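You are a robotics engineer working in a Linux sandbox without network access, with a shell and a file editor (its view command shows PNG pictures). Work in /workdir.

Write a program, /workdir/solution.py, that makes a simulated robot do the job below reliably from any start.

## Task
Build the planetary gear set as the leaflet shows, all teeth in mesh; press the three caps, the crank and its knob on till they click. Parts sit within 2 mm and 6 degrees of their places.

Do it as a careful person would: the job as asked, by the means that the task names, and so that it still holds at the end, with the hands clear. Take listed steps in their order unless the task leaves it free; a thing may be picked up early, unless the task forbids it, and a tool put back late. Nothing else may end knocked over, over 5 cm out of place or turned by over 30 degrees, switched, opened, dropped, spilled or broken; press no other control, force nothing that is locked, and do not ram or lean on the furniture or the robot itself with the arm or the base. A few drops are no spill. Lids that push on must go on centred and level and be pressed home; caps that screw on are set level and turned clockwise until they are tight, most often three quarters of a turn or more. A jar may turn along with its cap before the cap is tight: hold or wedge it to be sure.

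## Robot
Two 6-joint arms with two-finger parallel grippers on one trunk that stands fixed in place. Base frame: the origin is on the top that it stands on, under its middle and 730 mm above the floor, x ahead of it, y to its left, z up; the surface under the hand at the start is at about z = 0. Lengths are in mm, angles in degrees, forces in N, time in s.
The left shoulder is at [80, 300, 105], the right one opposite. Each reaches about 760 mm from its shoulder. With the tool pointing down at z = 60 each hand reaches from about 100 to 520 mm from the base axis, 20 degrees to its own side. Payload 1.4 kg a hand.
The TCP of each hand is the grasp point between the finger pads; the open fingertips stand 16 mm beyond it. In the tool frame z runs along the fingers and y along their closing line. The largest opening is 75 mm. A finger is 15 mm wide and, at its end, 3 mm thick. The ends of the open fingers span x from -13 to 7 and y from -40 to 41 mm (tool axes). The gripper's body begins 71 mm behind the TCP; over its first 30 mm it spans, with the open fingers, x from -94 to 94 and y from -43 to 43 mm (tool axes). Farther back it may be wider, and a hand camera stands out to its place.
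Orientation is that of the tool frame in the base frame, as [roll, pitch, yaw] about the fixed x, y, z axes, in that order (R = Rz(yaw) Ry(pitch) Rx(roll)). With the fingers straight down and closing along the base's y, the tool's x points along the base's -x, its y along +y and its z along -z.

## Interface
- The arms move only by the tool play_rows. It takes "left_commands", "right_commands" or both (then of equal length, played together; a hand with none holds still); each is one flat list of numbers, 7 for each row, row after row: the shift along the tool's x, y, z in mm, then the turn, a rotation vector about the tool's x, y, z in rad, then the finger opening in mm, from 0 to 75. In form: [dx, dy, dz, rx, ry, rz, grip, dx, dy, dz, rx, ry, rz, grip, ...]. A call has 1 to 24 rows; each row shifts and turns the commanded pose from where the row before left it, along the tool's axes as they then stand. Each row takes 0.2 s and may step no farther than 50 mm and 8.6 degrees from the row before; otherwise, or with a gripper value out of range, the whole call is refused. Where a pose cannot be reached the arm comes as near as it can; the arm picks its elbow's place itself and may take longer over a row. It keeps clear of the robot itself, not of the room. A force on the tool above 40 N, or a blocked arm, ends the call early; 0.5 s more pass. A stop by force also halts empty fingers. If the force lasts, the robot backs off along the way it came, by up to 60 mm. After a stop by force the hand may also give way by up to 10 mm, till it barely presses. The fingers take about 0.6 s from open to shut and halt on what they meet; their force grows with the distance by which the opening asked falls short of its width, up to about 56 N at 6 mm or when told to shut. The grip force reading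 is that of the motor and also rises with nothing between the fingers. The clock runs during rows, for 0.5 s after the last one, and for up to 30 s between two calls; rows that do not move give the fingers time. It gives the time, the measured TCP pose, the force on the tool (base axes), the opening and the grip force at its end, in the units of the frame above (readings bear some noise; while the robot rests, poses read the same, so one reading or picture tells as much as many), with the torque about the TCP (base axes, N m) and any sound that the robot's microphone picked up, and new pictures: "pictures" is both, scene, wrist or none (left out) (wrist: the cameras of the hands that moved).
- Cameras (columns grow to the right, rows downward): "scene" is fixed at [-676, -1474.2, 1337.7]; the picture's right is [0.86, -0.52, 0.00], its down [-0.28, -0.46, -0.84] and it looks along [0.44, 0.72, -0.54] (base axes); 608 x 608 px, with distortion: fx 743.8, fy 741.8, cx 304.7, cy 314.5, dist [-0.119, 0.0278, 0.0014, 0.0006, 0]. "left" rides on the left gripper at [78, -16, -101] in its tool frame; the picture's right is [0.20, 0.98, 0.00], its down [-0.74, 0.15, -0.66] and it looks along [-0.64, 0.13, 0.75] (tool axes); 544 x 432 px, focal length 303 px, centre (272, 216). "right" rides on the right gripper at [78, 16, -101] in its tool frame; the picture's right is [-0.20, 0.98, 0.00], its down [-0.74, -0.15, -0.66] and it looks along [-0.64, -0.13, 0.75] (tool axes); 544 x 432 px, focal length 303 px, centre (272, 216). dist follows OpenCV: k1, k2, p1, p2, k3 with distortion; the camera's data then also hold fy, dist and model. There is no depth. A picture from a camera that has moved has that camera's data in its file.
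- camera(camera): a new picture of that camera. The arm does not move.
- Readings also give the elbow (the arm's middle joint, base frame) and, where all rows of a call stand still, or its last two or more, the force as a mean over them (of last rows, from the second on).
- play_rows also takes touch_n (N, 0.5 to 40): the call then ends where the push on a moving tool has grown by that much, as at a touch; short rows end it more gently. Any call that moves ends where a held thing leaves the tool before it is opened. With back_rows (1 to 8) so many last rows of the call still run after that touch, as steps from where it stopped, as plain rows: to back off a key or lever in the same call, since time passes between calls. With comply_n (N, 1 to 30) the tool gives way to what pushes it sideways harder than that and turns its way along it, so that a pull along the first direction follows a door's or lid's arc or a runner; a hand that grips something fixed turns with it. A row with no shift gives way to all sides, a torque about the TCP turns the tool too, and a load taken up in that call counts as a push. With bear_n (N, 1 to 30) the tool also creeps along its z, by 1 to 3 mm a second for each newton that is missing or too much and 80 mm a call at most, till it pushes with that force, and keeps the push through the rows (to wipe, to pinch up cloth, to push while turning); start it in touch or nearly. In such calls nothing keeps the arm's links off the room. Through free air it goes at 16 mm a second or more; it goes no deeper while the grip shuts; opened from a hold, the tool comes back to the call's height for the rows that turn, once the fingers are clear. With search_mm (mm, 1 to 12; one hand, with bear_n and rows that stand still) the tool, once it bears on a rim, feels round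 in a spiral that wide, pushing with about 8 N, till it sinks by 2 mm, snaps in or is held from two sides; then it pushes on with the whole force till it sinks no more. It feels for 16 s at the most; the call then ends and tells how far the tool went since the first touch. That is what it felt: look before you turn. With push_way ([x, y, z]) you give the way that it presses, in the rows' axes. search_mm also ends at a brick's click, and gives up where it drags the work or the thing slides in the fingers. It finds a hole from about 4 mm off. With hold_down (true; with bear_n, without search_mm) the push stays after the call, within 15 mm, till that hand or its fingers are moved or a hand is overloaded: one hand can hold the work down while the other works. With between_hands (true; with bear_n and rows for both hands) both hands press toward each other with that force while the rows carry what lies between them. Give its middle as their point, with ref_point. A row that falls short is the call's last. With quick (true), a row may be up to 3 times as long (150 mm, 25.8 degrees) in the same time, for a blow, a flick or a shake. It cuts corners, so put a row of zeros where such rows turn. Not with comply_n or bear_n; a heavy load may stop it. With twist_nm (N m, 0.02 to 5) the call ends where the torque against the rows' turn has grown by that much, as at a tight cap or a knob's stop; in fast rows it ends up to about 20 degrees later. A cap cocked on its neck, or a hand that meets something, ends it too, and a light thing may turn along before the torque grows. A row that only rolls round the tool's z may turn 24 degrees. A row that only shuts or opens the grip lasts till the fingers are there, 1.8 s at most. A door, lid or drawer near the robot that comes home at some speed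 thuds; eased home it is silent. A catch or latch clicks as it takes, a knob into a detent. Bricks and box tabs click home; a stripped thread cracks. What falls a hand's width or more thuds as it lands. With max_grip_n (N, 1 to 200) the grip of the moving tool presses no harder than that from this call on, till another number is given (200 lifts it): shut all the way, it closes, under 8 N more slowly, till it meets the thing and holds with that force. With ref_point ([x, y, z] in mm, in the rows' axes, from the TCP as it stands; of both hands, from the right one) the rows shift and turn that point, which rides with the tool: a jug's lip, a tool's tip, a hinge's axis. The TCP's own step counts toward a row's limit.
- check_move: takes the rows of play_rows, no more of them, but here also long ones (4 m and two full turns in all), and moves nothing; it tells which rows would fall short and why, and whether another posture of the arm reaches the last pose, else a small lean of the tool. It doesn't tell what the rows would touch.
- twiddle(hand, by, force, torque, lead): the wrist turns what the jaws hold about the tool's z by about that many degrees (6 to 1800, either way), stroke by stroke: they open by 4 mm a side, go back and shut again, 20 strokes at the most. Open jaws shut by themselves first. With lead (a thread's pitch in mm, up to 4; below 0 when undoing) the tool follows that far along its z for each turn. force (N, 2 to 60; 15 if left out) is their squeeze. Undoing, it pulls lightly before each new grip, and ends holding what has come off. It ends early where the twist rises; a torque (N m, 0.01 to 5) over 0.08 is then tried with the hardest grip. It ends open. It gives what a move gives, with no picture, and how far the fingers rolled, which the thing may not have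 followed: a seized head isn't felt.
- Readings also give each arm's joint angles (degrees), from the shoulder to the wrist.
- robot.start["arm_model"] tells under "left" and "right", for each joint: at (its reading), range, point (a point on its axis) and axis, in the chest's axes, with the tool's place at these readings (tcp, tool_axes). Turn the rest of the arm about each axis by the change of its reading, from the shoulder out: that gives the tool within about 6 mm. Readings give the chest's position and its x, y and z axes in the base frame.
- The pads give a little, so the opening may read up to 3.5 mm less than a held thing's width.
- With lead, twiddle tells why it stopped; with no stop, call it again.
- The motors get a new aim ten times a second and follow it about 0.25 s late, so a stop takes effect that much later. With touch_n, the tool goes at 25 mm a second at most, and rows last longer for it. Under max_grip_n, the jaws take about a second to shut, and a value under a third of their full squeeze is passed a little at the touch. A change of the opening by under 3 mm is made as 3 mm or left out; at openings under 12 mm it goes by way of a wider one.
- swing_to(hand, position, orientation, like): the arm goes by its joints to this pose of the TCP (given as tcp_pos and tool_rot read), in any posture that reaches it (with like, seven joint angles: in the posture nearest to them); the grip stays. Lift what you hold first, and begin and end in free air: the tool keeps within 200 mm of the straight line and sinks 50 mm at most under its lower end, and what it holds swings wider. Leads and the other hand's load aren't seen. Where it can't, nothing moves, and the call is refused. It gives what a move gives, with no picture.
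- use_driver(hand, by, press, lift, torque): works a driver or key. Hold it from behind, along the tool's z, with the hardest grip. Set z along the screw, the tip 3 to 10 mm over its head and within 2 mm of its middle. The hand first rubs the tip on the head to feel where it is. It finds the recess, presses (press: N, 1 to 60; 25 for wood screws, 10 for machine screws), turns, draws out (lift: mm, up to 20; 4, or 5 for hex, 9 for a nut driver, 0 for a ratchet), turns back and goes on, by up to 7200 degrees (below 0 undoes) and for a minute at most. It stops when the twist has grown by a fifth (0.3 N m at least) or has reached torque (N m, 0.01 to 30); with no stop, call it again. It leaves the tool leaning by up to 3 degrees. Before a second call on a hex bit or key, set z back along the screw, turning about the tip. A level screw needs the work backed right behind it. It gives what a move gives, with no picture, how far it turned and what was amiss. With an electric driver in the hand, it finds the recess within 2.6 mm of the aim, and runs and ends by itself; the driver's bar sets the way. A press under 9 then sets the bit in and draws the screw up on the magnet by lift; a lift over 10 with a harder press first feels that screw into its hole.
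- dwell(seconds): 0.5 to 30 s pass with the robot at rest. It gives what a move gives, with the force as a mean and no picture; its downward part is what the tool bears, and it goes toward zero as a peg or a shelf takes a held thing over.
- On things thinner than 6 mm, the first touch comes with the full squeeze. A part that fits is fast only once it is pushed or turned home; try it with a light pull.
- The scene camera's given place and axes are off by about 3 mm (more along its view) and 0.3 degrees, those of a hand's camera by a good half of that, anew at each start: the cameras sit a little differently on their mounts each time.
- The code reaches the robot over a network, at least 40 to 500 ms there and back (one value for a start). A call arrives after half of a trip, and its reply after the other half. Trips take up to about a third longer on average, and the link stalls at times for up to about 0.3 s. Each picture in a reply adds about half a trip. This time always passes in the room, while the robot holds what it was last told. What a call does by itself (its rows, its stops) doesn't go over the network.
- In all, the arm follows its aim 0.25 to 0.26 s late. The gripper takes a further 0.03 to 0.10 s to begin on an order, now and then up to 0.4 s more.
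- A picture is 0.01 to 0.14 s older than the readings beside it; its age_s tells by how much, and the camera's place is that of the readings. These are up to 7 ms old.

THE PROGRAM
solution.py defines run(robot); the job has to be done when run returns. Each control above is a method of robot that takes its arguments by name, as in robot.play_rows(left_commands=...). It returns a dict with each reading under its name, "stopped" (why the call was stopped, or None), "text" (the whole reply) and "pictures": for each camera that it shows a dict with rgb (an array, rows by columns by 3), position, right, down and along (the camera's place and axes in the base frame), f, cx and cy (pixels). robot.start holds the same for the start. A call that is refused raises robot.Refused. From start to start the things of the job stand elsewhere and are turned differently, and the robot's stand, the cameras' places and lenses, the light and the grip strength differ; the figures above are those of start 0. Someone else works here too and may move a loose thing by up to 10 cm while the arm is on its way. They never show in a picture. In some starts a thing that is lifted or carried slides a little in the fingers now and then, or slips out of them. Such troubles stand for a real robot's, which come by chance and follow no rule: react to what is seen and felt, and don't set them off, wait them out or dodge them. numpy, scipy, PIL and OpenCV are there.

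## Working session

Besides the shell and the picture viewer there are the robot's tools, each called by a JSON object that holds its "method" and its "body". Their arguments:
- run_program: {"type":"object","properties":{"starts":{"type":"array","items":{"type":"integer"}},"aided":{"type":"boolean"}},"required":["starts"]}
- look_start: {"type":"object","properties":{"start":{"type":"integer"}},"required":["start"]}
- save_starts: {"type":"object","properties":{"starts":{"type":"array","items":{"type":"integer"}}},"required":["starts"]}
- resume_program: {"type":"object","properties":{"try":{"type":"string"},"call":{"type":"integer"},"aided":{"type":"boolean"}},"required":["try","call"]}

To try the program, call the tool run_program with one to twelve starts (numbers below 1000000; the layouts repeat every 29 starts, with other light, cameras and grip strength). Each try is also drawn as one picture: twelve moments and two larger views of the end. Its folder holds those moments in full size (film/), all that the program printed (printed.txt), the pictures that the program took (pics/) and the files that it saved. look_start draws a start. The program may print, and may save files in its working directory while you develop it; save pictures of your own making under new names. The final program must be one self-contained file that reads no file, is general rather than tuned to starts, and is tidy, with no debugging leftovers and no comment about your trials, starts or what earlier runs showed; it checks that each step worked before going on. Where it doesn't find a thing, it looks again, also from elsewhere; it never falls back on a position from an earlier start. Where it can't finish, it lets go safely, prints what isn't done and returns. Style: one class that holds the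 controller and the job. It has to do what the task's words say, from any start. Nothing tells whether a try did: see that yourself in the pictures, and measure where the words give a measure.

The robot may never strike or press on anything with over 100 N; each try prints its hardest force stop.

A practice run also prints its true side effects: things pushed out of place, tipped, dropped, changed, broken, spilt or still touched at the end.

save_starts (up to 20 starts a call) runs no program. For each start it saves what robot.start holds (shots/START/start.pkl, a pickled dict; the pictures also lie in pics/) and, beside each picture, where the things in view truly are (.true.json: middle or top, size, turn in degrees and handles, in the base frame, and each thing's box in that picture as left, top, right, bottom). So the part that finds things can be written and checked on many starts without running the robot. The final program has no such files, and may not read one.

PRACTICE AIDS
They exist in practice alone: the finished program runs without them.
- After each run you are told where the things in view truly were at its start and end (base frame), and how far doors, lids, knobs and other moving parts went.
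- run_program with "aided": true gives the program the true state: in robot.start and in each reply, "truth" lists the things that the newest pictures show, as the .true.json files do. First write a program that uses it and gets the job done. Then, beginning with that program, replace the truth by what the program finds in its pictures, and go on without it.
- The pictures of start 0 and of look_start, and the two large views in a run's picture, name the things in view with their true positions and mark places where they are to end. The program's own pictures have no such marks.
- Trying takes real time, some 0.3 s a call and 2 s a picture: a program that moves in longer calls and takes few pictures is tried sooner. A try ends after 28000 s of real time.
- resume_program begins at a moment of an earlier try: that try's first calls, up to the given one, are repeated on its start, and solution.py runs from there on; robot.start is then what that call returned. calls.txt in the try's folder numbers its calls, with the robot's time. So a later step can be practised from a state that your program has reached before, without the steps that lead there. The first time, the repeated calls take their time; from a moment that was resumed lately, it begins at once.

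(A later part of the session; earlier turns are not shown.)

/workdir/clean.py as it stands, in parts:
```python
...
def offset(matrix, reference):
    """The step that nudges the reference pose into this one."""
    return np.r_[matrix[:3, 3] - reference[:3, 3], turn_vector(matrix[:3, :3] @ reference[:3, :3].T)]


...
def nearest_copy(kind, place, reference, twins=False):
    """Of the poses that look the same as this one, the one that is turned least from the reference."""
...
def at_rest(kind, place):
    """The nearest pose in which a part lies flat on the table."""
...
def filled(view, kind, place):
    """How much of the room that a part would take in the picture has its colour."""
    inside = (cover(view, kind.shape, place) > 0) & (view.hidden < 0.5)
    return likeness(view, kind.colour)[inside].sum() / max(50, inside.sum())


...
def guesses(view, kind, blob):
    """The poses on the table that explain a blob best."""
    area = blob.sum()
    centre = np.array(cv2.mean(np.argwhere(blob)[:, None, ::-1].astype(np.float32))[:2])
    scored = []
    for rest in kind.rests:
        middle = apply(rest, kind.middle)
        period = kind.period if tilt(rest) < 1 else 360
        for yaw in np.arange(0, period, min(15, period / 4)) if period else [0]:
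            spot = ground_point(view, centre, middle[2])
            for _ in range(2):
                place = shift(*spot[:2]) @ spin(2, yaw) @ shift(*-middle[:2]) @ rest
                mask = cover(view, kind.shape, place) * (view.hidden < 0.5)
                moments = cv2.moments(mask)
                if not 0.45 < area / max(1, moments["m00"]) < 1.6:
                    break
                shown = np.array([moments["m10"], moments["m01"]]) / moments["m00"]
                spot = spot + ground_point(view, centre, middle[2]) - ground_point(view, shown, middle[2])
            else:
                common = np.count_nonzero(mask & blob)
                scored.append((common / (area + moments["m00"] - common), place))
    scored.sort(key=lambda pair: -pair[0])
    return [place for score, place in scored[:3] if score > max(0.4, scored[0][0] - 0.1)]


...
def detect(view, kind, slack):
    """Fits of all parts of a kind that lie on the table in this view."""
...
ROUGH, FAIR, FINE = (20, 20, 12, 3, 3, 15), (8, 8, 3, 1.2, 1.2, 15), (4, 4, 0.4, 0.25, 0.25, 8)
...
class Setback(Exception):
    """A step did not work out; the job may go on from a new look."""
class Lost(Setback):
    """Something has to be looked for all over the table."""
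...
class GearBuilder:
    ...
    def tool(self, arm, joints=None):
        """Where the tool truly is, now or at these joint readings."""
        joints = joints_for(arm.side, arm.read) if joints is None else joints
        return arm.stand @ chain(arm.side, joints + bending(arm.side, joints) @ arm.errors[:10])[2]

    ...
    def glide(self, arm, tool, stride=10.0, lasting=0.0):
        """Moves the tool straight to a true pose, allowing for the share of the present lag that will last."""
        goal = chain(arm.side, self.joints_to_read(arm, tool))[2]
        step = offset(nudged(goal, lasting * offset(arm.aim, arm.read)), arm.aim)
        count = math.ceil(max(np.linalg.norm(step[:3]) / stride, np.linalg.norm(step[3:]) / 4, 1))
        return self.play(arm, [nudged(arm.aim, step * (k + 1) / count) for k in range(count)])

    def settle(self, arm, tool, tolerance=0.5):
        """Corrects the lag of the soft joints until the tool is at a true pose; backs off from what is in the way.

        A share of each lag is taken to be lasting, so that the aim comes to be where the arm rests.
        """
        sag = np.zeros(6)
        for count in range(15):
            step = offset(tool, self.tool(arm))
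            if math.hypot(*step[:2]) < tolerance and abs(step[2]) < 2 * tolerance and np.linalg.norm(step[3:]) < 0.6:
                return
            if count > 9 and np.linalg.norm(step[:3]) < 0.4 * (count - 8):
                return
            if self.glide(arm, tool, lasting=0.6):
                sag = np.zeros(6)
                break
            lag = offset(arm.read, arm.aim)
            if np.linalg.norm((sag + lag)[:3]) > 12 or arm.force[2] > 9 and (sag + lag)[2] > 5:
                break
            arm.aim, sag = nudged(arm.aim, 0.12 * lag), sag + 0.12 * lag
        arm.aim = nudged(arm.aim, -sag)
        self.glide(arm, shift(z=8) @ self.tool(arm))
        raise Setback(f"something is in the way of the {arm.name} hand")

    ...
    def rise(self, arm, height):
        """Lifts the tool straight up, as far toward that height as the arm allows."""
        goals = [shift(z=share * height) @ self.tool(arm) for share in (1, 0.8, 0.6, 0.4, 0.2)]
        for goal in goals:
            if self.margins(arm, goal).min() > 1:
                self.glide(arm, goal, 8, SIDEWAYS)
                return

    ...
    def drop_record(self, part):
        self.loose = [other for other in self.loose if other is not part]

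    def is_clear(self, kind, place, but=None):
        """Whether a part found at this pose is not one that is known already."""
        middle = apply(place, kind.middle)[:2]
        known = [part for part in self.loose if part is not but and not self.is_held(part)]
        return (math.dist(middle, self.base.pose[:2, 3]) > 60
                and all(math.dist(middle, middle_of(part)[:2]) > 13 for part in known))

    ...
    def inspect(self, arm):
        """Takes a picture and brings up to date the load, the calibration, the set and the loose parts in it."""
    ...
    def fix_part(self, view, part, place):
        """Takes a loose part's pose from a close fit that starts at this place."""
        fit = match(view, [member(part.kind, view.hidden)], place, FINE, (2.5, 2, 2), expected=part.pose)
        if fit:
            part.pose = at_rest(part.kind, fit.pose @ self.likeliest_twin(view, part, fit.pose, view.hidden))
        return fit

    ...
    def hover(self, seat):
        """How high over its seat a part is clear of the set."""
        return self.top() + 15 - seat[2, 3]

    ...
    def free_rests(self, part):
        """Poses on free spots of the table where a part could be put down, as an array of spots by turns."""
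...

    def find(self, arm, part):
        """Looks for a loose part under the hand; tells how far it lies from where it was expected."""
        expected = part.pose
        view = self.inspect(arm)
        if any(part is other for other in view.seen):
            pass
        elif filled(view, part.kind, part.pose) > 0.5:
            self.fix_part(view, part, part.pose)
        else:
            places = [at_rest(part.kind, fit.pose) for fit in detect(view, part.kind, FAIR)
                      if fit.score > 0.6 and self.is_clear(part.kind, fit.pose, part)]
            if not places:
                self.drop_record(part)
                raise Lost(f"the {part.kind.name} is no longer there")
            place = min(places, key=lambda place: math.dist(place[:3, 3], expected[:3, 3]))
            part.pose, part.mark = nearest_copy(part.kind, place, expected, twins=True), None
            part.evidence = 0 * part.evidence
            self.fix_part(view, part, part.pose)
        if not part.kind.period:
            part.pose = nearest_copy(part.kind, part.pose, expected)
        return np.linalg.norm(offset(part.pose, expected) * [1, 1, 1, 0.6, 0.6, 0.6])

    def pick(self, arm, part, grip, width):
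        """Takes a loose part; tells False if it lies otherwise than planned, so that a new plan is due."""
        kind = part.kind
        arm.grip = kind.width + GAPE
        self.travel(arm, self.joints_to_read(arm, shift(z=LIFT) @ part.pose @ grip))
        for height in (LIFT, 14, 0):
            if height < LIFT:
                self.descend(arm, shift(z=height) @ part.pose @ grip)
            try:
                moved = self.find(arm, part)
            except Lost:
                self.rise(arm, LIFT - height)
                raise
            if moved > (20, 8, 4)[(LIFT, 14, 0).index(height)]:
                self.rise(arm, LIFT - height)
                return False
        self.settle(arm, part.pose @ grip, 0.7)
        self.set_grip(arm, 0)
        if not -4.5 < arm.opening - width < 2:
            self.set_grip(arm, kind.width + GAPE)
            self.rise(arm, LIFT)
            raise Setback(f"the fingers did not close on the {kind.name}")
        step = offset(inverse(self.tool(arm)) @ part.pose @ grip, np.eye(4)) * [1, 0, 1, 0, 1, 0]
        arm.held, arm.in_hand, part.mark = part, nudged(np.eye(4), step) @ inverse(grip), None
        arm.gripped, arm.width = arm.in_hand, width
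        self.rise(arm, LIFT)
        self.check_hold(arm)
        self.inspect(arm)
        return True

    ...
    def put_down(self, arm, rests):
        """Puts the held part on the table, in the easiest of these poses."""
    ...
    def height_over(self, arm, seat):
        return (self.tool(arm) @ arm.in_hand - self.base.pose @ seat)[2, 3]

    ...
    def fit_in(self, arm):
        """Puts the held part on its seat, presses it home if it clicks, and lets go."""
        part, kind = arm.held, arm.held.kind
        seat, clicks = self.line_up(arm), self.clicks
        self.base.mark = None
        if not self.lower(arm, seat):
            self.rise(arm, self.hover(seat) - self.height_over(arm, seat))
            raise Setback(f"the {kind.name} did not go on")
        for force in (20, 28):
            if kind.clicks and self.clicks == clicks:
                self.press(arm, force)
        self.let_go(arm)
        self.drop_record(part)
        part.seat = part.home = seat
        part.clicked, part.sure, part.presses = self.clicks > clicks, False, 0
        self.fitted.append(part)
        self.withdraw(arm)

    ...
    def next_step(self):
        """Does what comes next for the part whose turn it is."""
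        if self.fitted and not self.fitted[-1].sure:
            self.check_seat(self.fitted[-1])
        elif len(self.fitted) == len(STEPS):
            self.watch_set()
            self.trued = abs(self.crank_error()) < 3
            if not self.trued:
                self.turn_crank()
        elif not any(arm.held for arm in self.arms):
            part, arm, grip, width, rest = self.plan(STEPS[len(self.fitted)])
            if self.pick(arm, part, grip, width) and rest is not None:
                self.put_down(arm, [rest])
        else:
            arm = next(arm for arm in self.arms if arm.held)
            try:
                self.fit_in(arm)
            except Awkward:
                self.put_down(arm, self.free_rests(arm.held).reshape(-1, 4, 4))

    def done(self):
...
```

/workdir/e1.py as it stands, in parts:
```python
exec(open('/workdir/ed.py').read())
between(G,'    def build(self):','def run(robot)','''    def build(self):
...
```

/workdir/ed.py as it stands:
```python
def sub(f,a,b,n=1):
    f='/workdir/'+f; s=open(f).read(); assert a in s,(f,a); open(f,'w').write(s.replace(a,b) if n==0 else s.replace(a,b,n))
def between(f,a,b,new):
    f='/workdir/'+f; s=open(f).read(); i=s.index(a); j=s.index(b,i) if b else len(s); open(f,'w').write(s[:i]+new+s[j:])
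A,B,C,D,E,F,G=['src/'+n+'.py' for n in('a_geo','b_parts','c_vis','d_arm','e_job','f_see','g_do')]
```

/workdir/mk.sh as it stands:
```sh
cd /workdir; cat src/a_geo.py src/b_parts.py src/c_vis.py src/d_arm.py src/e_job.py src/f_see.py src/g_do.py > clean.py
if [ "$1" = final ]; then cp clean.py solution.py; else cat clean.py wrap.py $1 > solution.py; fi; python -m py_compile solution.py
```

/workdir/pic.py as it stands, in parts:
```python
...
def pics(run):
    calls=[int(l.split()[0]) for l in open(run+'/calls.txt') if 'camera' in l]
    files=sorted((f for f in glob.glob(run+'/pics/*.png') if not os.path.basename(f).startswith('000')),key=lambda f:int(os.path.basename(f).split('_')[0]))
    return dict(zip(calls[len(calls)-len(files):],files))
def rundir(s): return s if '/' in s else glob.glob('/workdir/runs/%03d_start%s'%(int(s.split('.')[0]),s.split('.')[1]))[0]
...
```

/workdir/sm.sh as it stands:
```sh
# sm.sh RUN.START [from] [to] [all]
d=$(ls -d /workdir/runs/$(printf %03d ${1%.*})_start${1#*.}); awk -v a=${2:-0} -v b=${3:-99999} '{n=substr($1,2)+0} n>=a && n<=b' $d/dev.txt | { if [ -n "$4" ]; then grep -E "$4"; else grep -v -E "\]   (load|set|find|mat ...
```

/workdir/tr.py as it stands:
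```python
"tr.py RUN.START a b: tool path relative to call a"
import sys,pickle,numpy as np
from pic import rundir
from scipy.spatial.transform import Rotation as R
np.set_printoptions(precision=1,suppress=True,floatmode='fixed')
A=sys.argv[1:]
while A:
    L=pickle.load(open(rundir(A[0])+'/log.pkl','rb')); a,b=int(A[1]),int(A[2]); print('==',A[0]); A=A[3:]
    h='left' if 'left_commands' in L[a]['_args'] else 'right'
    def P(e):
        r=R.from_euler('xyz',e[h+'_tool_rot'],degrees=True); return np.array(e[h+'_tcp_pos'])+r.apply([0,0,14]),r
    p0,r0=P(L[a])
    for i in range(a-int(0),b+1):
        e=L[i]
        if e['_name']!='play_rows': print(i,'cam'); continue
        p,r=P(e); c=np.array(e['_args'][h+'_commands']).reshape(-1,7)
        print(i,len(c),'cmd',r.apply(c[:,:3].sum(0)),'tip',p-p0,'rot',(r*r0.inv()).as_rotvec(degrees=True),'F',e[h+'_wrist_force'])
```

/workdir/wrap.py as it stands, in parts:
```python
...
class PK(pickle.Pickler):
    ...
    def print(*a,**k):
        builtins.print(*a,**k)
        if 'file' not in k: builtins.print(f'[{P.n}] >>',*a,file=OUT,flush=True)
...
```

```bash
cd /workdir && python - <<'EOF'
exec(open('/workdir/ed.py').read())
between(G,'    def find(self, arm, part):','    def pick(','''    def find(self, arm, part):
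        """Looks for a loose part under the hand; tells how far it lies from where it was expected."""
        kind, expected = part.kind, part.pose
        view = self.inspect(arm)
        seen = any(part is other for other in view.seen)
        there = seen or filled(view, kind, part.pose) > 0.5
        fits = detect(view, kind, FAIR) if not there or len(kind.rests) > 1 else []
        places = [at_rest(kind, fit.pose) for fit in fits if fit.score > 0.6 and self.is_clear(kind, fit.pose, part)]
        place = min(places, key=lambda place: math.dist(place[:3, 3], expected[:3, 3]), default=None)
        if place is not None and (not there or abs(place[2, 2] ** 2 - expected[2, 2] ** 2) > 0.5):
            part.pose, part.mark, seen = nearest_copy(kind, place, expected, twins=True), None, False
            part.evidence = 0 * part.evidence
        elif not there:
            self.drop_record(part)
            raise Lost(f"the {kind.name} is no longer there")
        if not seen:
            self.fix_part(view, part, part.pose)
        if not kind.period:
            part.pose = nearest_copy(kind, part.pose, expected)
        return np.linalg.norm(offset(part.pose, expected) * [1, 1, 1, 0.6, 0.6, 0.6])

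''')
sub(C,'''                common = np.count_nonzero(mask & blob)
                scored.append((common / (area + moments["m00"] - common), place))''',
'''                common = np.count_nonzero(mask & blob)
                scored.append((common / (area + moments["m00"] - common) - 0.04 * (rest is not kind.rests[0]), place))''')
sub(G,'''            self.rise(arm, self.hover(seat) - self.height_over(arm, seat))
            raise Setback(f"the {kind.name} did not go on")''','''            self.shunned.append((arm, self.tool(arm)))
            self.rise(arm, self.hover(seat) - self.height_over(arm, seat))
            arm.misses += 1
            raise (Setback if arm.misses < 2 else Awkward)(f"the {kind.name} did not go on")''')
sub(G,"arm.gripped, arm.width = arm.in_hand, width","arm.gripped, arm.width, arm.misses = arm.in_hand, width, 0")
sub(G,'''            except Awkward:
                self.put_down(arm, self.free_rests(arm.held).reshape(-1, 4, 4))''','''            except Awkward:
                self.put_down(arm, self.free_rests(arm.held).reshape(-1, 4, 4))
                raise''')
EOF
sh mk.sh; sh sm.sh 29.23 | grep -B7 -A7 "in the way" | cut -c1-150; sh sm.sh 26.17 | grep -B2 -A9 "no longer" | cut -c1-130
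```

```text
[196 343]   lowered 3.9 [-0.15 -0.4   3.94  0.12  0.55 -0.03]
[201 349] SEAT 0.2 False
[201 349] PLAN (455.4,-194.4 h4.4) right (456,-193,19 yaw79 pitch-10) 
[239 412]   lined (-15.0,26.0,8.0 h75.1) (411,57,58 yaw156 pitch-9) [ 0.04 -0.15 30.87 -0.09 -0.02 -0.27]
[243 419]   lowered 8.6 [ 0.4  -0.72  8.63  0.14 -0.2   0.09]
[248 425] SEAT 0.2 False
[248 425] PLAN sun (262.3,-33.2 h4.1) left (260,-33,32 yaw4 pitch-0) 
[304] >> Setback: something is in the way of the left hand.
[326 539]   lined (0.0,0.0,8.0 h63.2) (428,32,61 yaw69 pitch-0) [-0.16  0.18 21.65  0.04  0.15 -0.24]
[330 545]   lowered -0.5 [-0.2  -0.16 -0.47  0.01  0.05 -0.04]
[335 551] SEAT sun -0.6 False
[335 551] PLAN carrier (259.4,201.5 h17.3) left (253,171,17 yaw77 pitch5) 
[376 615]   lined (0.0,0.0,20.5 h-120.0) (412,59,60 yaw-54 pitch6) [ 0.16  0.38 22.85 -0.01  0.01  0.04]
[383 624]   lowered 2.2 [-0.14 -0.17  2.23 -0.01  0.01 -0.06]
[383 624]   wiggle 4
[176 245] SEAT 0.1 False
[176 245] PLAN (568.1,-213.2 h14.3) right (563,-216,18 yaw29 pitch25)  rest (240.0,-120.0,0.0 h14.3)
[182] >> Setback: the is no longer there.
[220 333] SURVEY 2 sightings 153
[220 333] PLAN (476.3,-196.6 h14.7) right (476,-196,19 yaw90 pitch-10) 
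[264 402]   lined (-15.0,26.0,8.0 h73.4) (416,72,58 yaw158 pitch-9) [ 0.29  0.03 30.2   0.02  0.03 -0.11]
[268 407]   lowered 8.2 [-0.03  0.08  8.19  0.08 -0.1   0.11]
[272 411] SEAT -0.2 False
[272 411] PLAN sun (244.2,-17.5 h48.4) left (242,-19,32 yaw48 pitch-0) 
[304 467]   lined (0.0,0.0,8.0 h-148.8) (438,52,63 yaw-139 pitch-0) [-0.09  0.27 22.03 -0.08  0.09 -0.04]
[308 472]   lowered 0.3 [-0.2  -1.05  0.28 -0.16 -0.13 -0.04]
[312 476] SEAT sun 0.1 False
```

```bash
cd /workdir && sh sm.sh 29.23 248 326 "find|load|set " | cut -c1-120; python tr.py 29.23 288 305 | cut -c1-120
```

```text
[248 425]   set (430.4,34.1,0.2 h5.9 t0.1) 0.97/109 0.84/423 0.86/178 0.91/225 0.88/159 [138.7, -137.6, -16.9, 68.9] 
[254 447]   find (262.7,-33.2 h4.1) moved 0.4 [ 3.29 -2.04 -1.25]
[261 456]   find (263.7,-32.3 h4.1) moved 1.4 [ 3.61 -2.3  -1.31]
[268 464]   find (263.6,-32.2 h4.2) moved 0.1 [ 4.02 -2.57 -1.45]
[274 472]   load [-0.5   0.27  0.27 -0.    0.29  0.12] 0.99/96  [ 4.36 -2.85 -1.51]
[277 478]   load [ 0.21 -0.1  -0.29 -0.06  0.07 -0.12] 0.92/88  [ 4.58 -2.96 -1.62]
[277 478]   set (430.3,36.2,0.2 h6.0 t0.2) 0.85/142 0.92/368 0.80/159 0.87/112 0.92/61 [139.1, -137.4, -16.5, 69.3] 
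[288 492]   set (429.7,35.7,0.5 h5.8 t0.2) 0.88/132 0.90/349 0.84/164 0.84/98 0.84/61 [139.1, -137.3, -16.3, 69.2] 
[307 515]   load [-0.09  0.04  0.03  0.3  -0.19  0.31] 0.97/94  [ 4.79 -3.05 -1.75]
[307 515]   set (429.3,35.6,0.3 h6.0 t0.1) 0.88/130 0.90/370 0.80/165 0.90/117 0.88/76 [139.0, -137.6, -16.6, 69.0] 
[313 522]   set (429.4,35.1,0.6 h5.7 t0.1) 0.85/134 0.91/352 0.82/152 0.88/104 0.94/60 [139.0, -137.3, -16.6, 69.2] 
== 29.23Traceback (most recent call last):
  File "/workdir/tr.py", line 12, in <module>
    p0,r0=P(L[a])
          ~^^^^^^
  File "/workdir/tr.py", line 11, in P
    r=R.from_euler('xyz',e[h+'_tool_rot'],degrees=True); return np.array(e[h+'_tcp_pos'])+r.apply([0,0,14]),r
                         ~^^^^^^^^^^^^^^^
KeyError: 'right_tool_rot'
```

```bash
cd /workdir && sed -i "s/print(i,'cam'); continue/continue/" tr.py; python tr.py 29.23 289 305 | cut -c1-120; python - <<'EOF'
import pickle,numpy as np
L=pickle.load(open('/workdir/runs/029_start23/log.pkl','rb'))
print(L[300]['left_joint angles'])
# dwell creep
for run in ('22','23','25','26'):
    L=pickle.load(open(f'/workdir/runs/029_start{run}/log.pkl','rb')); D=[]
    for a,b,c in zip(L,L[1:],L[2:]):
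        if b.get('_name')=='dwell' and a.get('_name')=='play_rows':
            h=c['_args']['camera']; D.append(np.subtract(b[h+'_tcp_pos'],a[h+'_tcp_pos']))
    D=np.array(D); print(run,len(D),D.mean(0).round(2),D.std(0).round(2),np.abs(D).max(0).round(1))
EOF
```

```text
== 29.23
289 1 cmd [-0.9 -0.8 -0.2] tip [0.0 0.0 0.0] rot [0.0 0.0 0.0] F [-0.2, 0.3, -0.7]
290 1 cmd [ 0.3 -0.7  0.8] tip [-0.3  0.8 -1.2] rot [-0.0 -0.1  0.2] F [-4.0, 2.5, -2.4]
291 1 cmd [ 0.4 -1.0  1.3] tip [ 0.2 -1.8  2.8] rot [-0.3 -0.4  0.0] F [0.5, 1.1, 0.0]
292 1 cmd [-0.0  0.9 -1.6] tip [ 0.7 -1.5  2.5] rot [-0.2 -0.5 -0.2] F [-3.7, 2.6, -0.4]
293 1 cmd [-0.3  0.4 -0.8] tip [ 0.7 -1.3  0.9] rot [ 0.0 -0.2 -0.1] F [-6.1, 4.4, -1.0]
294 1 cmd [-0.2  0.1  0.4] tip [ 0.6 -1.0  1.2] rot [-0.1 -0.2  0.0] F [-1.0, 0.4, -0.1]
295 1 cmd [-0.2 -0.1  0.1] tip [ 0.6 -0.9  1.3] rot [-0.1 -0.2  0.0] F [0.1, -0.1, -0.7]
296 1 cmd [-0.1 -0.1 -0.0] tip [ 0.4 -1.4  1.3] rot [-0.1 -0.2 -0.1] F [0.4, -0.7, 0.3]
297 1 cmd [ 0.0  0.2 -0.0] tip [-0.9 -1.3 -0.2] rot [-0.2 -0.2 -0.1] F [7.1, -3.2, 1.3]
298 1 cmd [0.9 0.0 0.9] tip [-1.3 -0.8 -0.3] rot [-0.1 -0.2 -0.1] F [-6.0, 3.8, -3.0]
299 1 cmd [ 0.8 -0.2  0.7] tip [ 1.7 -0.9  3.4] rot [-0.4 -0.6  0.0] F [-4.4, 2.3, -0.9]
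300 1 cmd [-1.3 -0.2 -1.8] tip [ 1.0 -1.8  2.9] rot [-0.2 -0.5  0.0] F [2.8, -1.7, 0.9]
301 1 cmd [-0.4  0.5 -0.9] tip [-1.2 -0.7 -1.5] rot [ 0.0 -0.0 -0.2] F [-4.8, 3.8, -0.5]
302 1 cmd [ 1.1 -0.3  2.2] tip [ 0.9 -1.3  3.5] rot [-0.2 -0.5 -0.2] F [6.5, -3.0, 1.9]
303 1 cmd [-0.6  0.2 -1.8] tip [ 0.6 -1.4  1.2] rot [-0.2 -0.4 -0.2] F [0.8, -0.4, 0.2]
304 1 cmd [0.3 0.1 8.8] tip [-0.5 -0.7  7.3] rot [-0.0 -0.1 -0.2] F [-6.5, 5.0, -2.2]
305 3 cmd [-0.3  0.5 12.5] tip [-0.0 -0.3 22.0] rot [-0.2 -0.4 -0.1] F [-2.6, 2.1, -1.0]
[30.2, 41.8, 0.0, 60.8, 75.6, 89.0, 98.0]
22 102 [ 0.04 -0.02 -0.02] [0.22 0.27 0.22] [1.  1.  0.8]
23 114 [ 0.    0.01 -0.02] [0.27 0.31 0.34] [1.3 1.3 1.5]
25 112 [-0.01  0.01 -0.03] [0.19 0.19 0.19] [0.9 0.7 1. ]
26 109 [-0.02 -0.03  0.01] [0.2  0.25 0.23] [0.7 1.2 1. ]
```

```bash
cd /workdir && python - <<'EOF'
exec(open('/workdir/ed.py').read())
sub(E,"if count > 9 and np.linalg.norm(step[:3]) < 0.4 * (count - 8):","if count > 9 and np.linalg.norm(step[:3]) < 0.5 * (count - 8):")
sub(E,"if self.glide(arm, tool, lasting=0.6):","if self.glide(arm, tool, lasting=0.6 if count < 4 else 0.35):")
EOF
sh mk.sh; grep -h ">>" runs/02[2-9]*/dev.txt | sed 's/.*>> //' | sort | uniq -c | sort -rn | head -20; grep -c SLID runs/02[6-9]*/dev.txt | grep -v ":0"; python - <<'EOF'
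import re,glob,numpy as np
for f in sorted(glob.glob('/workdir/runs/02[69]*/dev.txt')):
    kind=None;first=True
    for l in open(f):
        if 'PLAN' in l: kind=l.split('PLAN ')[1].split(' (')[0]; first=True
        m=re.search(r'load \[([^\]]*)\] (\S+)',l)
        if m:
            v=np.array(m.group(1).split(),float)
            if np.linalg.norm(v[:3])>(2.2 if first else 1.3) or np.linalg.norm(v[3:])>4 or m.group(2)=='None': print(f.split('/')[-2],kind,first,l.strip()[:90])
            first=False
EOF
```

```text
     39 Setback: the crank knob did not go on.
     25 Setback: no hand can take the crank knob to its place.
     16 Setback: the pin cap cannot be put down there.
     14 The gear set is built.
     14 Setback: the set is not to be seen.
      9 Setback: the crank did not go on.
      8 Not done: crank knob.
      7 Setback: no hand can take the crank to its place.
      6 Setback: the fingers did not close on the crank.
      4 Setback: something is in the way of the right hand.
      3 Setback: the pin cap is no longer there.
      3 Setback: the crank knob is not in its place.
      3 Setback: no hand can take the pin cap to its place.
      2 Setback: the planet gear did not go on.
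      2 Setback: the pin cap does not line up.
      2 Setback: the pin cap did not go on.
      2 Setback: the crank knob is no longer there.
      2 Setback: the crank knob does not line up.
      1 Setback: the sun gear did not go on.
      1 Setback: the planet gear is no longer there.
runs/026_start19/dev.txt:2
runs/029_start22/dev.txt:1
runs/029_start24/dev.txt:2
runs/029_start25/dev.txt:1
runs/029_start27/dev.txt:1
026_start19 ring gear True [50 90]   load [-0.07  0.37 -0.83 -0.17  0.49 -4.81] 0.84/361 SLID
026_start19 planet gear True [172 232]   load [-1.03 -0.03 -3.74  0.02  0.27  0.03] 0.95/77 SLID
029_start22 ring gear True [71 110]   load [-0.53  0.11 -0.85  0.71 -0.32  5.16] 0.92/345 SLID
029_start24 ring gear True [72 128]   load [-0.66  0.2  -0.52 -0.34  0.25 -4.41] 0.95/435 SLID
029_start24 planet carrier False [318 460]   load [-0.2   0.12 -0.76  0.73 11.56 -0.07] 0.93/50 SLID
029_start25 ring gear True [79 141]   load [-0.52 -0.   -0.79  0.52  0.21  4.69] 0.96/359 SLID
029_start27 planet gear True [206 295]   load [-1.49  0.09 -3.28  0.13 -0.75  0.16] 0.99/82 SLID
```

```bash
cd /workdir
cp -r src src_029; sh mk.sh
```

```text
(no output)
```

{"method": "run_program", "body": {"starts": [53,58,59,60,61,62,63,64,65,66]}}

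```text
start 53: the simulator could not run this start; take another

start 58: the simulator could not run this start; take another

start 59: the simulator could not run this start; take another

start 60: the simulator could not run this start; take another

start 61: the simulator could not run this start; take another

start 62: the simulator could not run this start; take another

start 63: the program ran to its end; ended at 1091 s after 810 calls; force stops 0; side effects: none; picture: runs/030_start63/film.png
truly, at the start (base frame, mm): gear base middle [418.0, -31.0, 18.0], turned -88.0 degrees; ring gear middle [394.0, 264.0, 6.0], turned 102.0 degrees; planet gear middle [235.0, -182.0, 6.0], turned -57.0 degrees; planet gear middle [294.0, -58.0, 6.0], turned 73.0 degrees; planet gear middle [432.0, -145.0, 6.0], turned 83.0 degrees; sun gear middle [219.0, -28.0, 21.0], turned 64.0 degrees; planet carrier middle [266.0, 203.0, 4.0], turned -172.0 degrees; pin cap middle [252.0, 116.0, 6.0], turned -22.0 degrees; pin cap middle [290.0, 30.0, 6.0], turned 121.0 degrees; pin cap middle [494.0, 110.0, 6.0], turned -37.0 degrees; crank arm middle [152.0, -23.0, 9.0], turned 80.0 degrees; crank knob middle [324.0, -253.0, 7.0], turned 119.0 degrees; vise head middle [390.0, -355.0, 23.0], turned -98.0 degrees; rotary crank middle [317.0, -369.0, 12.0], turned -80.0 degrees; brass sleeve middle [400.0, -425.0, 18.0], turned -82.0 degrees; knurled nut middle [320.0, -450.0, 7.0], turned 90.0 degrees
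truly, at the end (base frame, mm): gear base middle [419.0, -34.0, 18.0], turned -93.0 degrees; ring gear middle [419.0, -34.0, 15.0], turned 108.0 degrees; planet gear middle [403.0, -60.0, 15.0], turned -104.0 degrees; planet gear middle [449.0, -35.0, 15.0], turned 13.0 degrees; planet gear middle [405.0, -8.0, 15.0], turned 106.0 degrees; sun gear middle [420.0, -34.0, 30.0], turned 177.0 degrees; planet carrier middle [426.0, -35.0, 25.0], turned -94.0 degrees; pin cap middle [406.0, -7.0, 36.0], turned 25.0 degrees; pin cap middle [449.0, -36.0, 36.0], turned -96.0 degrees; pin cap middle [403.0, -59.0, 36.0], turned -60.0 degrees; crank arm middle [418.0, -52.0, 52.0], turned -93.0 degrees; crank knob middle [417.0, -72.0, 63.0], turned -173.0 degrees; knurled nut middle [320.0, -450.0, 7.0], turned 90.0 degrees; rotary crank middle [317.0, -369.0, 12.0], turned -80.0 degrees; brass sleeve middle [400.0, -425.0, 18.0], turned -82.0 degrees; vise head middle [390.0, -355.0, 23.0], turned -98.0 degrees
Setback: the ring gear is no longer there.
Setback: something is in the way of the right hand.
Setback: something is in the way of the right hand.
Setback: something is in the way of the right hand.
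Setback: something is in the way of the right hand.
Setback: something is in the way of the right hand.
Setback: something is in the way of the right hand.
Setback: something is in the way of the right hand.
Setback: something is in the way of the right hand.
Setback: something is in the way of the right hand.
Setback: something is in the way of the right hand.
The gear set is built.

start 64: the simulator could not run this start; take another

start 65: the program ran to its end; ended at 2234 s after 1117 calls; force stops 0; side effects: none; picture: runs/030_start65/film.png
truly, at the start (base frame, mm): gear base middle [421.0, 206.0, 18.0], turned 1.0 degrees; ring gear middle [140.0, 46.0, 6.0], turned 82.0 degrees; planet gear middle [381.0, -53.0, 6.0], turned -88.0 degrees; planet gear middle [315.0, -227.0, 6.0], turned -170.0 degrees; planet gear middle [501.0, -264.0, 6.0], turned 4.0 degrees; sun gear middle [281.0, -31.0, 21.0], turned 178.0 degrees; planet carrier middle [239.0, 266.0, 4.0], turned 114.0 degrees; pin cap middle [424.0, -76.0, 6.0], turned -95.0 degrees; pin cap middle [359.0, -253.0, 6.0], turned 12.0 degrees; pin cap middle [387.0, -6.0, 6.0], turned 163.0 degrees; crank arm middle [222.0, -269.0, 9.0], turned -153.0 degrees; crank knob middle [239.0, -136.0, 7.0], turned 89.0 degrees; square stem middle [435.0, -380.0, 60.0], turned -90.0 degrees; vise head middle [340.0, -355.0, 23.0], turned -98.0 degrees; brass sleeve middle [350.0, -425.0, 18.0], turned -82.0 degrees; rotary crank middle [267.0, -369.0, 12.0], turned -80.0 degrees
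truly, at the end (base frame, mm): gear base middle [421.0, 206.0, 18.0], turned 1.0 degrees; ring gear middle [334.0, 370.0, 6.0], turned 130.0 degrees; planet gear middle [315.0, -227.0, 6.0], turned -170.0 degrees; planet gear middle [501.0, -264.0, 6.0], turned 4.0 degrees; sun gear middle [281.0, -31.0, 21.0], turned 178.0 degrees; planet carrier middle [239.0, 266.0, 4.0], turned 114.0 degrees; pin cap middle [424.0, -76.0, 6.0], turned -95.0 degrees; pin cap middle [359.0, -253.0, 6.0], turned 12.0 degrees; pin cap middle [387.0, -6.0, 6.0], turned 163.0 degrees; crank arm middle [222.0, -269.0, 9.0], turned -153.0 degrees; crank knob middle [239.0, -136.0, 7.0], turned 89.0 degrees; knurled nut middle [270.0, -450.0, 7.0], turned 90.0 degrees; rotary crank middle [267.0, -369.0, 12.0], turned -80.0 degrees; brass sleeve middle [350.0, -425.0, 18.0], turned -82.0 degrees; vise head middle [340.0, -355.0, 23.0], turned -98.0 degrees; jaw shaft middle [255.0, -580.0, 24.0], turned 90.0 degrees
Setback: the ring gear is no longer there.
Setback: the set is not to be seen.
Setback: the set is not to be seen.
Setback: the set is not to be seen.
Setback: the set is not to be seen.
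Setback: the set is not to be seen.
Setback: the set is not to be seen.
Setback: the set is not to be seen.
Setback: the set is not to be seen.
Setback: the set is not to be seen.
Setback: the set is not to be seen.
Setback: the set is not to be seen.
Setback: the set is not to be seen.
Setback: the set is not to be seen.
Setback: the set is not to be seen.
Setback: the set is not to be seen.
Setback: the set is not to be seen.
Not done: planet gear, planet gear, planet gear, sun gear, planet carrier, pin cap, pin cap, pin cap, crank, crank knob.

start 66: the simulator could not run this start; take another
```

```bash
cd /workdir; ls runs | tail -5; df -h . | tail -1; free -m | head -2; du -sh runs; sh sm.sh 30.65 | grep -v CONFIRM | head -24 | cut -c1-140
```

```text
030_start62
030_start63
030_start64
030_start65
030_start66
/dev/vda        252G  6.6G   75G   9% /
               total        used        free      shared  buff/cache   available
Mem:            3984         364        3313          13         541        3620
5.0G	runs
[54 77] SURVEY 1 sightings 69
[54 77] PLAN ring (157.4,45.1 h1.7) left (206,52,18 yaw-83 pitch-0) 
[59] >> Setback: the ring is no longer there.
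[114 259] SURVEY 2 sightings 144
[114 259] PLAN ring (142.1,102.9 h2.9) left (191,111,18 yaw-82 pitch-0) 
[152 322]   lined (0.0,0.0,8.0 h30.0) (409,242,33 yaw32 pitch0) [-0.29 -0.81  7.1   0.02  0.1  -0.1 ]
[153 324]   lowered 1.1 [ 0.38 -0.1   1.09 -0.05 -0.03  0.21]
[158 329] SEAT ring 0.2 False
[158 329] PLAN (397.2,-56.2 h1.6) left (397,-55,19 yaw77 pitch-10) 
[199 374]   lined (30.0,0.0,8.0 h-75.4) (438,235,56 yaw90 pitch-9) [ 0.33  0.35 30.34 -0.04  0.07  0.3 ]
[207 382]   lowered 9.7 [ 0.16 -0.25  9.69  0.04 -0.23  0.06]
[207 382]   wiggle 4
[208 387]   lowered 4.6 [-0.08 -0.46  4.55  0.24  0.44 -0.35]
[214 398] OVERSEE left (438,221,95 yaw90 pitch-10)
[216] >> Setback: the set is not to be seen.
[270 479] SURVEY 3 sightings 235
[271 514] OVERSEE left (439,221,101 yaw90 pitch-10)
[274 517] OVERSEE left (441,220,99 yaw90 pitch-10)
[276] >> Setback: the set is not to be seen.
[330 600] SURVEY 4 sightings 295
[331 628] OVERSEE left (439,219,99 yaw90 pitch-10)
[334 631] OVERSEE left (441,220,98 yaw90 pitch-10)
[336] >> Setback: the set is not to be seen.
[390 713] SURVEY 5 sightings 349
```

```bash
cd /workdir && for s in 53 58 62 66; do echo $s $(ls runs/030_start$s | wc -l) $(ls runs/030_start$s | head -5); tail -2 runs/030_start$s/dev.txt 2>/dev/null | cut -c1-120; done; python pic.py 3 0.9 30.65 59 147 158 182 199 212
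```

```text
53 31 dev.txt look1.pkl look10.pkl look13.pkl look16.pkl
[82 128]   mat None
[82 128]   set (408.3,-54.0,0.6 h7.0 t0.3) 0.97/170 [] [ 0.87 -0.87]
58 41 dev.txt look1.pkl look10.pkl look100.pkl look103.pkl
[75] >> Setback: the left arm did not get there (stopped in row 6 (left hand): the held thing left the tool; the command
[77] >> Setback: the ring gear slipped out of the fingers.
62 27 dev.txt look1.pkl look10.pkl look13.pkl look16.pkl
[64 114]   mat [ 0.06  0.17  0.21 -0.05]
[64 114]   find (418.0,194.4,0.0 h6.8 t0.0) moved 0.6 
66 25 dev.txt look1.pkl look10.pkl look13.pkl look16.pkl
[54 77]     right [-0.4   0.    0.31 -0.98  0.43  4.16 -0.    0.05  0.2  -0.1   0.18 -0.68 -0.2   0.06 -0.73] [ 75.82  1
[54 77] PLAN ring gear (421.6,216.4,0.0 h1.1 t0.0) left (440,262,18 yaw-24 pitch-0)  rest None cpu 280
```

View /workdir/v/a.png

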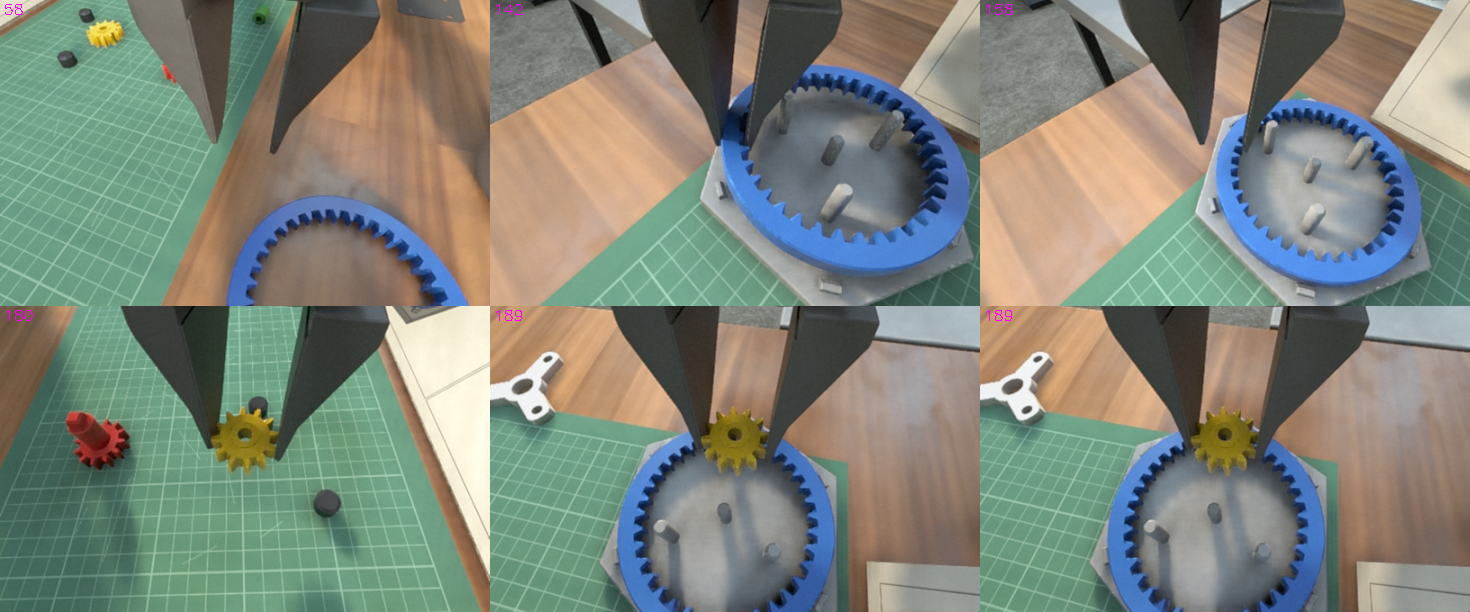

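```bash
cd /workdir && python pic.py 3 0.9 30.65 $(python -c "
from pic import *
print(*[k for k in sorted(pics(rundir('30.65'))) if 189<k<222][:3])"); python tr.py 30.65 199 214 | cut -c1-120; grep -n -E "^\[(20[0-9]|21[0-6])" runs/030_start65/dev.txt | cut -c1-200 | grep -v mat
```

```text
== 30.65
199 1 cmd [-0.0  0.2  0.0] tip [0.0 0.0 0.0] rot [0.0 0.0 0.0] F [-0.8, -0.8, -0.5]
200 3 cmd [-0.1 -0.4 -6.3] tip [ 0.7 -1.5 -3.1] rot [-0.1 -0.5 -0.6] F [-0.6, 0.2, -0.1]
201 2 cmd [-0.4  0.6 -2.9] tip [-0.0 -0.6 -6.1] rot [ 0.2 -0.3 -0.3] F [-0.6, 0.1, 0.1]
202 2 cmd [ 0.2 -0.2 -3.0] tip [ -0.2   0.1 -10.0] rot [-0.0 -0.1 -0.2] F [-0.4, 0.4, 0.3]
203 2 cmd [ 0.1 -0.4 -4.0] tip [  0.1  -1.0 -13.7] rot [ 0.1 -0.3 -0.3] F [0.7, 1.0, 1.2]
204 2 cmd [-0.0  0.3 -3.6] tip [  0.0  -0.5 -16.2] rot [ 0.1 -0.2 -0.3] F [0.4, -0.1, 0.0]
205 2 cmd [-0.0 -0.1 -2.5] tip [ -0.4  -0.8 -18.9] rot [ 0.1 -0.3 -0.2] F [-0.3, -0.2, -0.6]
206 2 cmd [ 0.2  0.1 -2.6] tip [ -0.2  -0.6 -20.8] rot [ 0.1 -0.3 -0.2] F [0.3, 0.3, -0.6]
207 1 cmd [ 0.0 -0.0 -0.1] tip [ -0.2  -0.6 -20.8] rot [ 0.1 -0.3 -0.2] F [-0.2, 0.6, 1.1]
208 18 cmd [ 0.0 -0.1 -0.0] tip [ -0.5  -0.7 -25.6] rot [ 0.2  0.4 -0.7] F [0.6, -0.1, -0.2]
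209 1 cmd [ 0.1 -0.6 -0.5] tip [ -0.5  -0.9 -25.7] rot [ 0.2  0.4 -0.7] F [1.8, 0.7, 0.4]
210 1 cmd [0.0 0.0 0.0] tip [ -0.3  -1.2 -25.6] rot [ 0.3  0.4 -0.8] F [2.0, -0.1, 0.2]
211 4 cmd [ 0.3 -0.4 32.0] tip [-0.8 -0.9  3.8] rot [ 0.4  0.5 -0.8] F [-0.4, 0.2, -2.1]
214 4 cmd [  0.8 -14.5  35.4] tip [ -0.1 -14.0  39.1] rot [-0.7  0.6 -0.1] F [-1.0, 0.6, -2.7]
86:[207 382]   lowered 9.7 [ 0.16 -0.25  9.69  0.04 -0.23  0.06]
87:[207 382]   wiggle 4
88:[208 387]   lowered 4.6 [-0.08 -0.46  4.55  0.24  0.44 -0.35]
90:[213 396]   set (437.8,204.1,0.1 h90.8 t0.1) None [29.9, -75.4] 
91:[214 398] OVERSEE left (438,221,95 yaw90 pitch-10)
93:[216 399]   set (437.8,204.1,0.1 h90.8 t0.1) None [29.9, -75.4] 
94:[216] >> Setback: the set is not to be seen.
```

View /workdir/v/a.png

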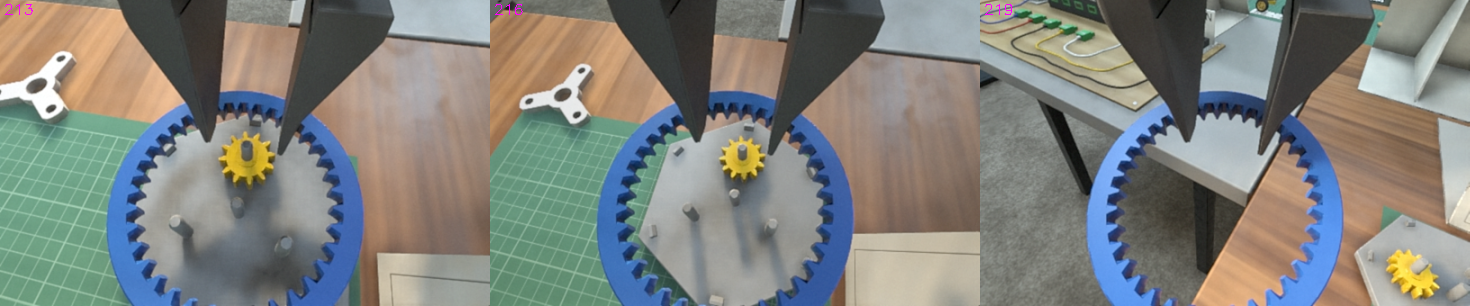

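```bash
cd /workdir
sh sm.sh 30.63 | grep -B4 -A3 "in the way" | cut -c1-140 | head -30; sh sm.sh 30.58 54 100 . | cut -c1-200 | grep -v "mat\|^\[54"
```

```text
[244 418]   lined (-15.0,26.0,8.0 h84.5) (388,-12,59 yaw128 pitch-10) [-0.07 -0.18 30.9   0.09  0.01  0.01]
[251 424]   lowered 7.7 [-0.37  0.06  7.7  -0.24  0.14  0.07]
[256 429] SEAT 0.2 False
[256 429] PLAN (276.0,-62.3 h12.0) right (274,-63,19 yaw27 pitch5) 
[278] >> Setback: something is in the way of the right hand.
[287] >> Setback: something is in the way of the right hand.
[293] >> Setback: something is in the way of the right hand.
[303] >> Setback: something is in the way of the right hand.
[308] >> Setback: something is in the way of the right hand.
[318] >> Setback: something is in the way of the right hand.
[324] >> Setback: something is in the way of the right hand.
[330] >> Setback: something is in the way of the right hand.
[348] >> Setback: something is in the way of the right hand.
[354] >> Setback: something is in the way of the right hand.
[385 556]   lined (30.0,0.0,8.0 h-5.5) (433,-40,58 yaw7 pitch6) [ 0.02 -0.32 30.89 -0.22 -0.17 -0.07]
[389 560]   lowered 5.6 [ 0.02 -0.12  5.6  -0.03  0.14 -0.07]
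[394 565] SEAT 0.3 False
[57 94]   find (441.3,399.6 h0.7) moved 1.4 
[65 101]   find (441.2,399.6 h0.7) moved 0.1 
[70 105]   find (441.1,400.0 h0.7) moved 0.5 
[74 109]   load [-0.24  0.12 -0.23  0.24  0.26  1.99] 0.95/364  
[75 111]       [] 24 z 63.3 F [0.0, -0.5, -0.6] o 0.0 STOP
[75] >> Setback: the left arm did not get there (STOP
[77] >> Setback: the ring slipped out of the fingers.
```

```bash
cd /workdir && python tr.py 30.63 279 295 | cut -c1-120; sh sm.sh 30.63 256 300 "load|find|set " | cut -c1-110; python - <<'EOF'
import pickle
L=pickle.load(open('/workdir/runs/030_start63/log.pkl','rb'))
print(L[286]['right_tcp_pos'],L[286]['right_joint angles'])
EOF
grep -n "^\[75" runs/030_start58/dev.txt | cut -c1-420; python pic.py 3 0.9 30.63 276 281 290
```

```text
== 30.63
279 4 cmd [-13.0  -6.9  -8.4] tip [0.0 0.0 0.0] rot [0.0 0.0 0.0] F [5.5, 3.3, 0.5]
282 2 cmd [-10.6  -4.7  -1.2] tip [-7.5 -1.5 -2.1] rot [-0.6  1.3  0.2] F [7.0, 4.2, 0.0]
283 1 cmd [-2.6 -2.2 -0.2] tip [-10.8  -3.1  -1.2] rot [-0.6  1.9  0.3] F [7.3, 3.7, 0.4]
284 1 cmd [ 0.1 -0.6 -0.7] tip [-11.8  -5.6  -3.6] rot [-1.1  2.3  0.2] F [1.1, 0.1, 0.3]
285 1 cmd [ 0.3  0.9 -6.4] tip [-21.5 -11.5 -11.3] rot [-2.6  4.5  0.2] F [3.5, 1.7, 0.2]
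286 1 cmd [6.2 4.2 0.8] tip [-17.4  -8.7  -5.2] rot [-1.6  3.2  0.2] F [-3.3, -3.2, -1.8]
287 2 cmd [-10.5  -7.0  10.7] tip [-10.2  -4.2   5.6] rot [-0.3  1.3  0.3] F [-8.9, -6.0, -4.7]
288 2 cmd [ 5.2  3.4 -0.5] tip [-5.4 -2.3  4.4] rot [-0.0  0.6 -0.0] F [6.6, 3.6, 0.3]
291 1 cmd [-6.7 -3.5 -0.8] tip [-6.7 -0.4  2.3] rot [-0.1  0.8  0.6] F [-4.1, -3.4, -2.6]
292 1 cmd [-4.1 -3.2  0.5] tip [-5.8 -1.0  2.4] rot [-0.1  0.7  0.5] F [-9.6, -6.9, -5.4]
293 2 cmd [10.3  7.6  8.1] tip [13.7 12.1 11.1] rot [ 2.7 -3.5  0.5] F [-10.6, -6.5, -5.9]
294 4 cmd [-7.3 -4.5 -7.7] tip [-5.9  0.2  1.7] rot [0.0 0.7 0.5] F [-9.3, -6.8, -4.7]
[256 429]   set (403.2,-38.7,0.2 h-2.3) 0.99/117 0.87/432 0.91/224 0.90/162 [23.0, -5.0, 83.5] 
[259 436]   find (277.3,-62.5 h12.1) moved 1.3 
[264 440]   find (277.3,-62.5 h12.2) moved 0.1 
[267 443]   find (277.0,-62.1 h12.2) moved 0.6 
[271 447]   load [ 0.28 -0.16  0.12  0.14 -0.5   0.54] 0.94/97  
[275 456]   load [ 0.1   0.01  0.01 -0.45 -0.05  0.05] 0.92/97  
[275 456]   set (406.0,-37.8,1.4 h-2.6 t0.1) 1.00/69 0.88/310 0.82/136 0.83/133 [23.2, -4.9, 84.0] 
[281 462]   load [-0.26 -0.04  0.16  0.38  0.16  0.04] 0.97/94  
[281 462]   set (405.3,-37.3,1.9 h-2.4 t0.1) 0.94/60 0.79/307 0.89/119 0.88/113 [23.2, -4.9, 83.9] 
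[290 470]   load [ 0.05  0.05 -0.07 -0.06  0.05  0.01] 0.97/100  
[290 470]   set (403.8,-37.8,1.9 h-2.3 t0.3) 0.95/63 0.80/303 0.84/130 0.87/123 [23.2, -4.9, 83.8] 
[296 476]   load [ 0.01 -0.02  0.02  0.16 -0.06  0.  ] 0.98/99  
[296 476]   set (403.0,-36.8,2.1 h-2.2 t0.3) 1.00/69 0.82/314 0.90/124 0.89/120 [23.1, -4.8, 83.8] 
[441.9, -23.2, 69.6] [33.9, 52.6, 0.0, 40.1, 79.6, 91.5, 28.7]
25:[75 111]       [] 24 z 63.3 F [0.0, -0.5, -0.6] o 0.0 stopped in row 6 (left hand): the held thing left the tool; the commanded pose is now the measured one stopped in row 6 (left hand): the held thing left the tool; the commanded pose is now the measured one
26:[75] >> Setback: the left arm did not get there (stopped in row 6 (left hand): the held thing left the tool; the commanded pose is now the measured one).
```

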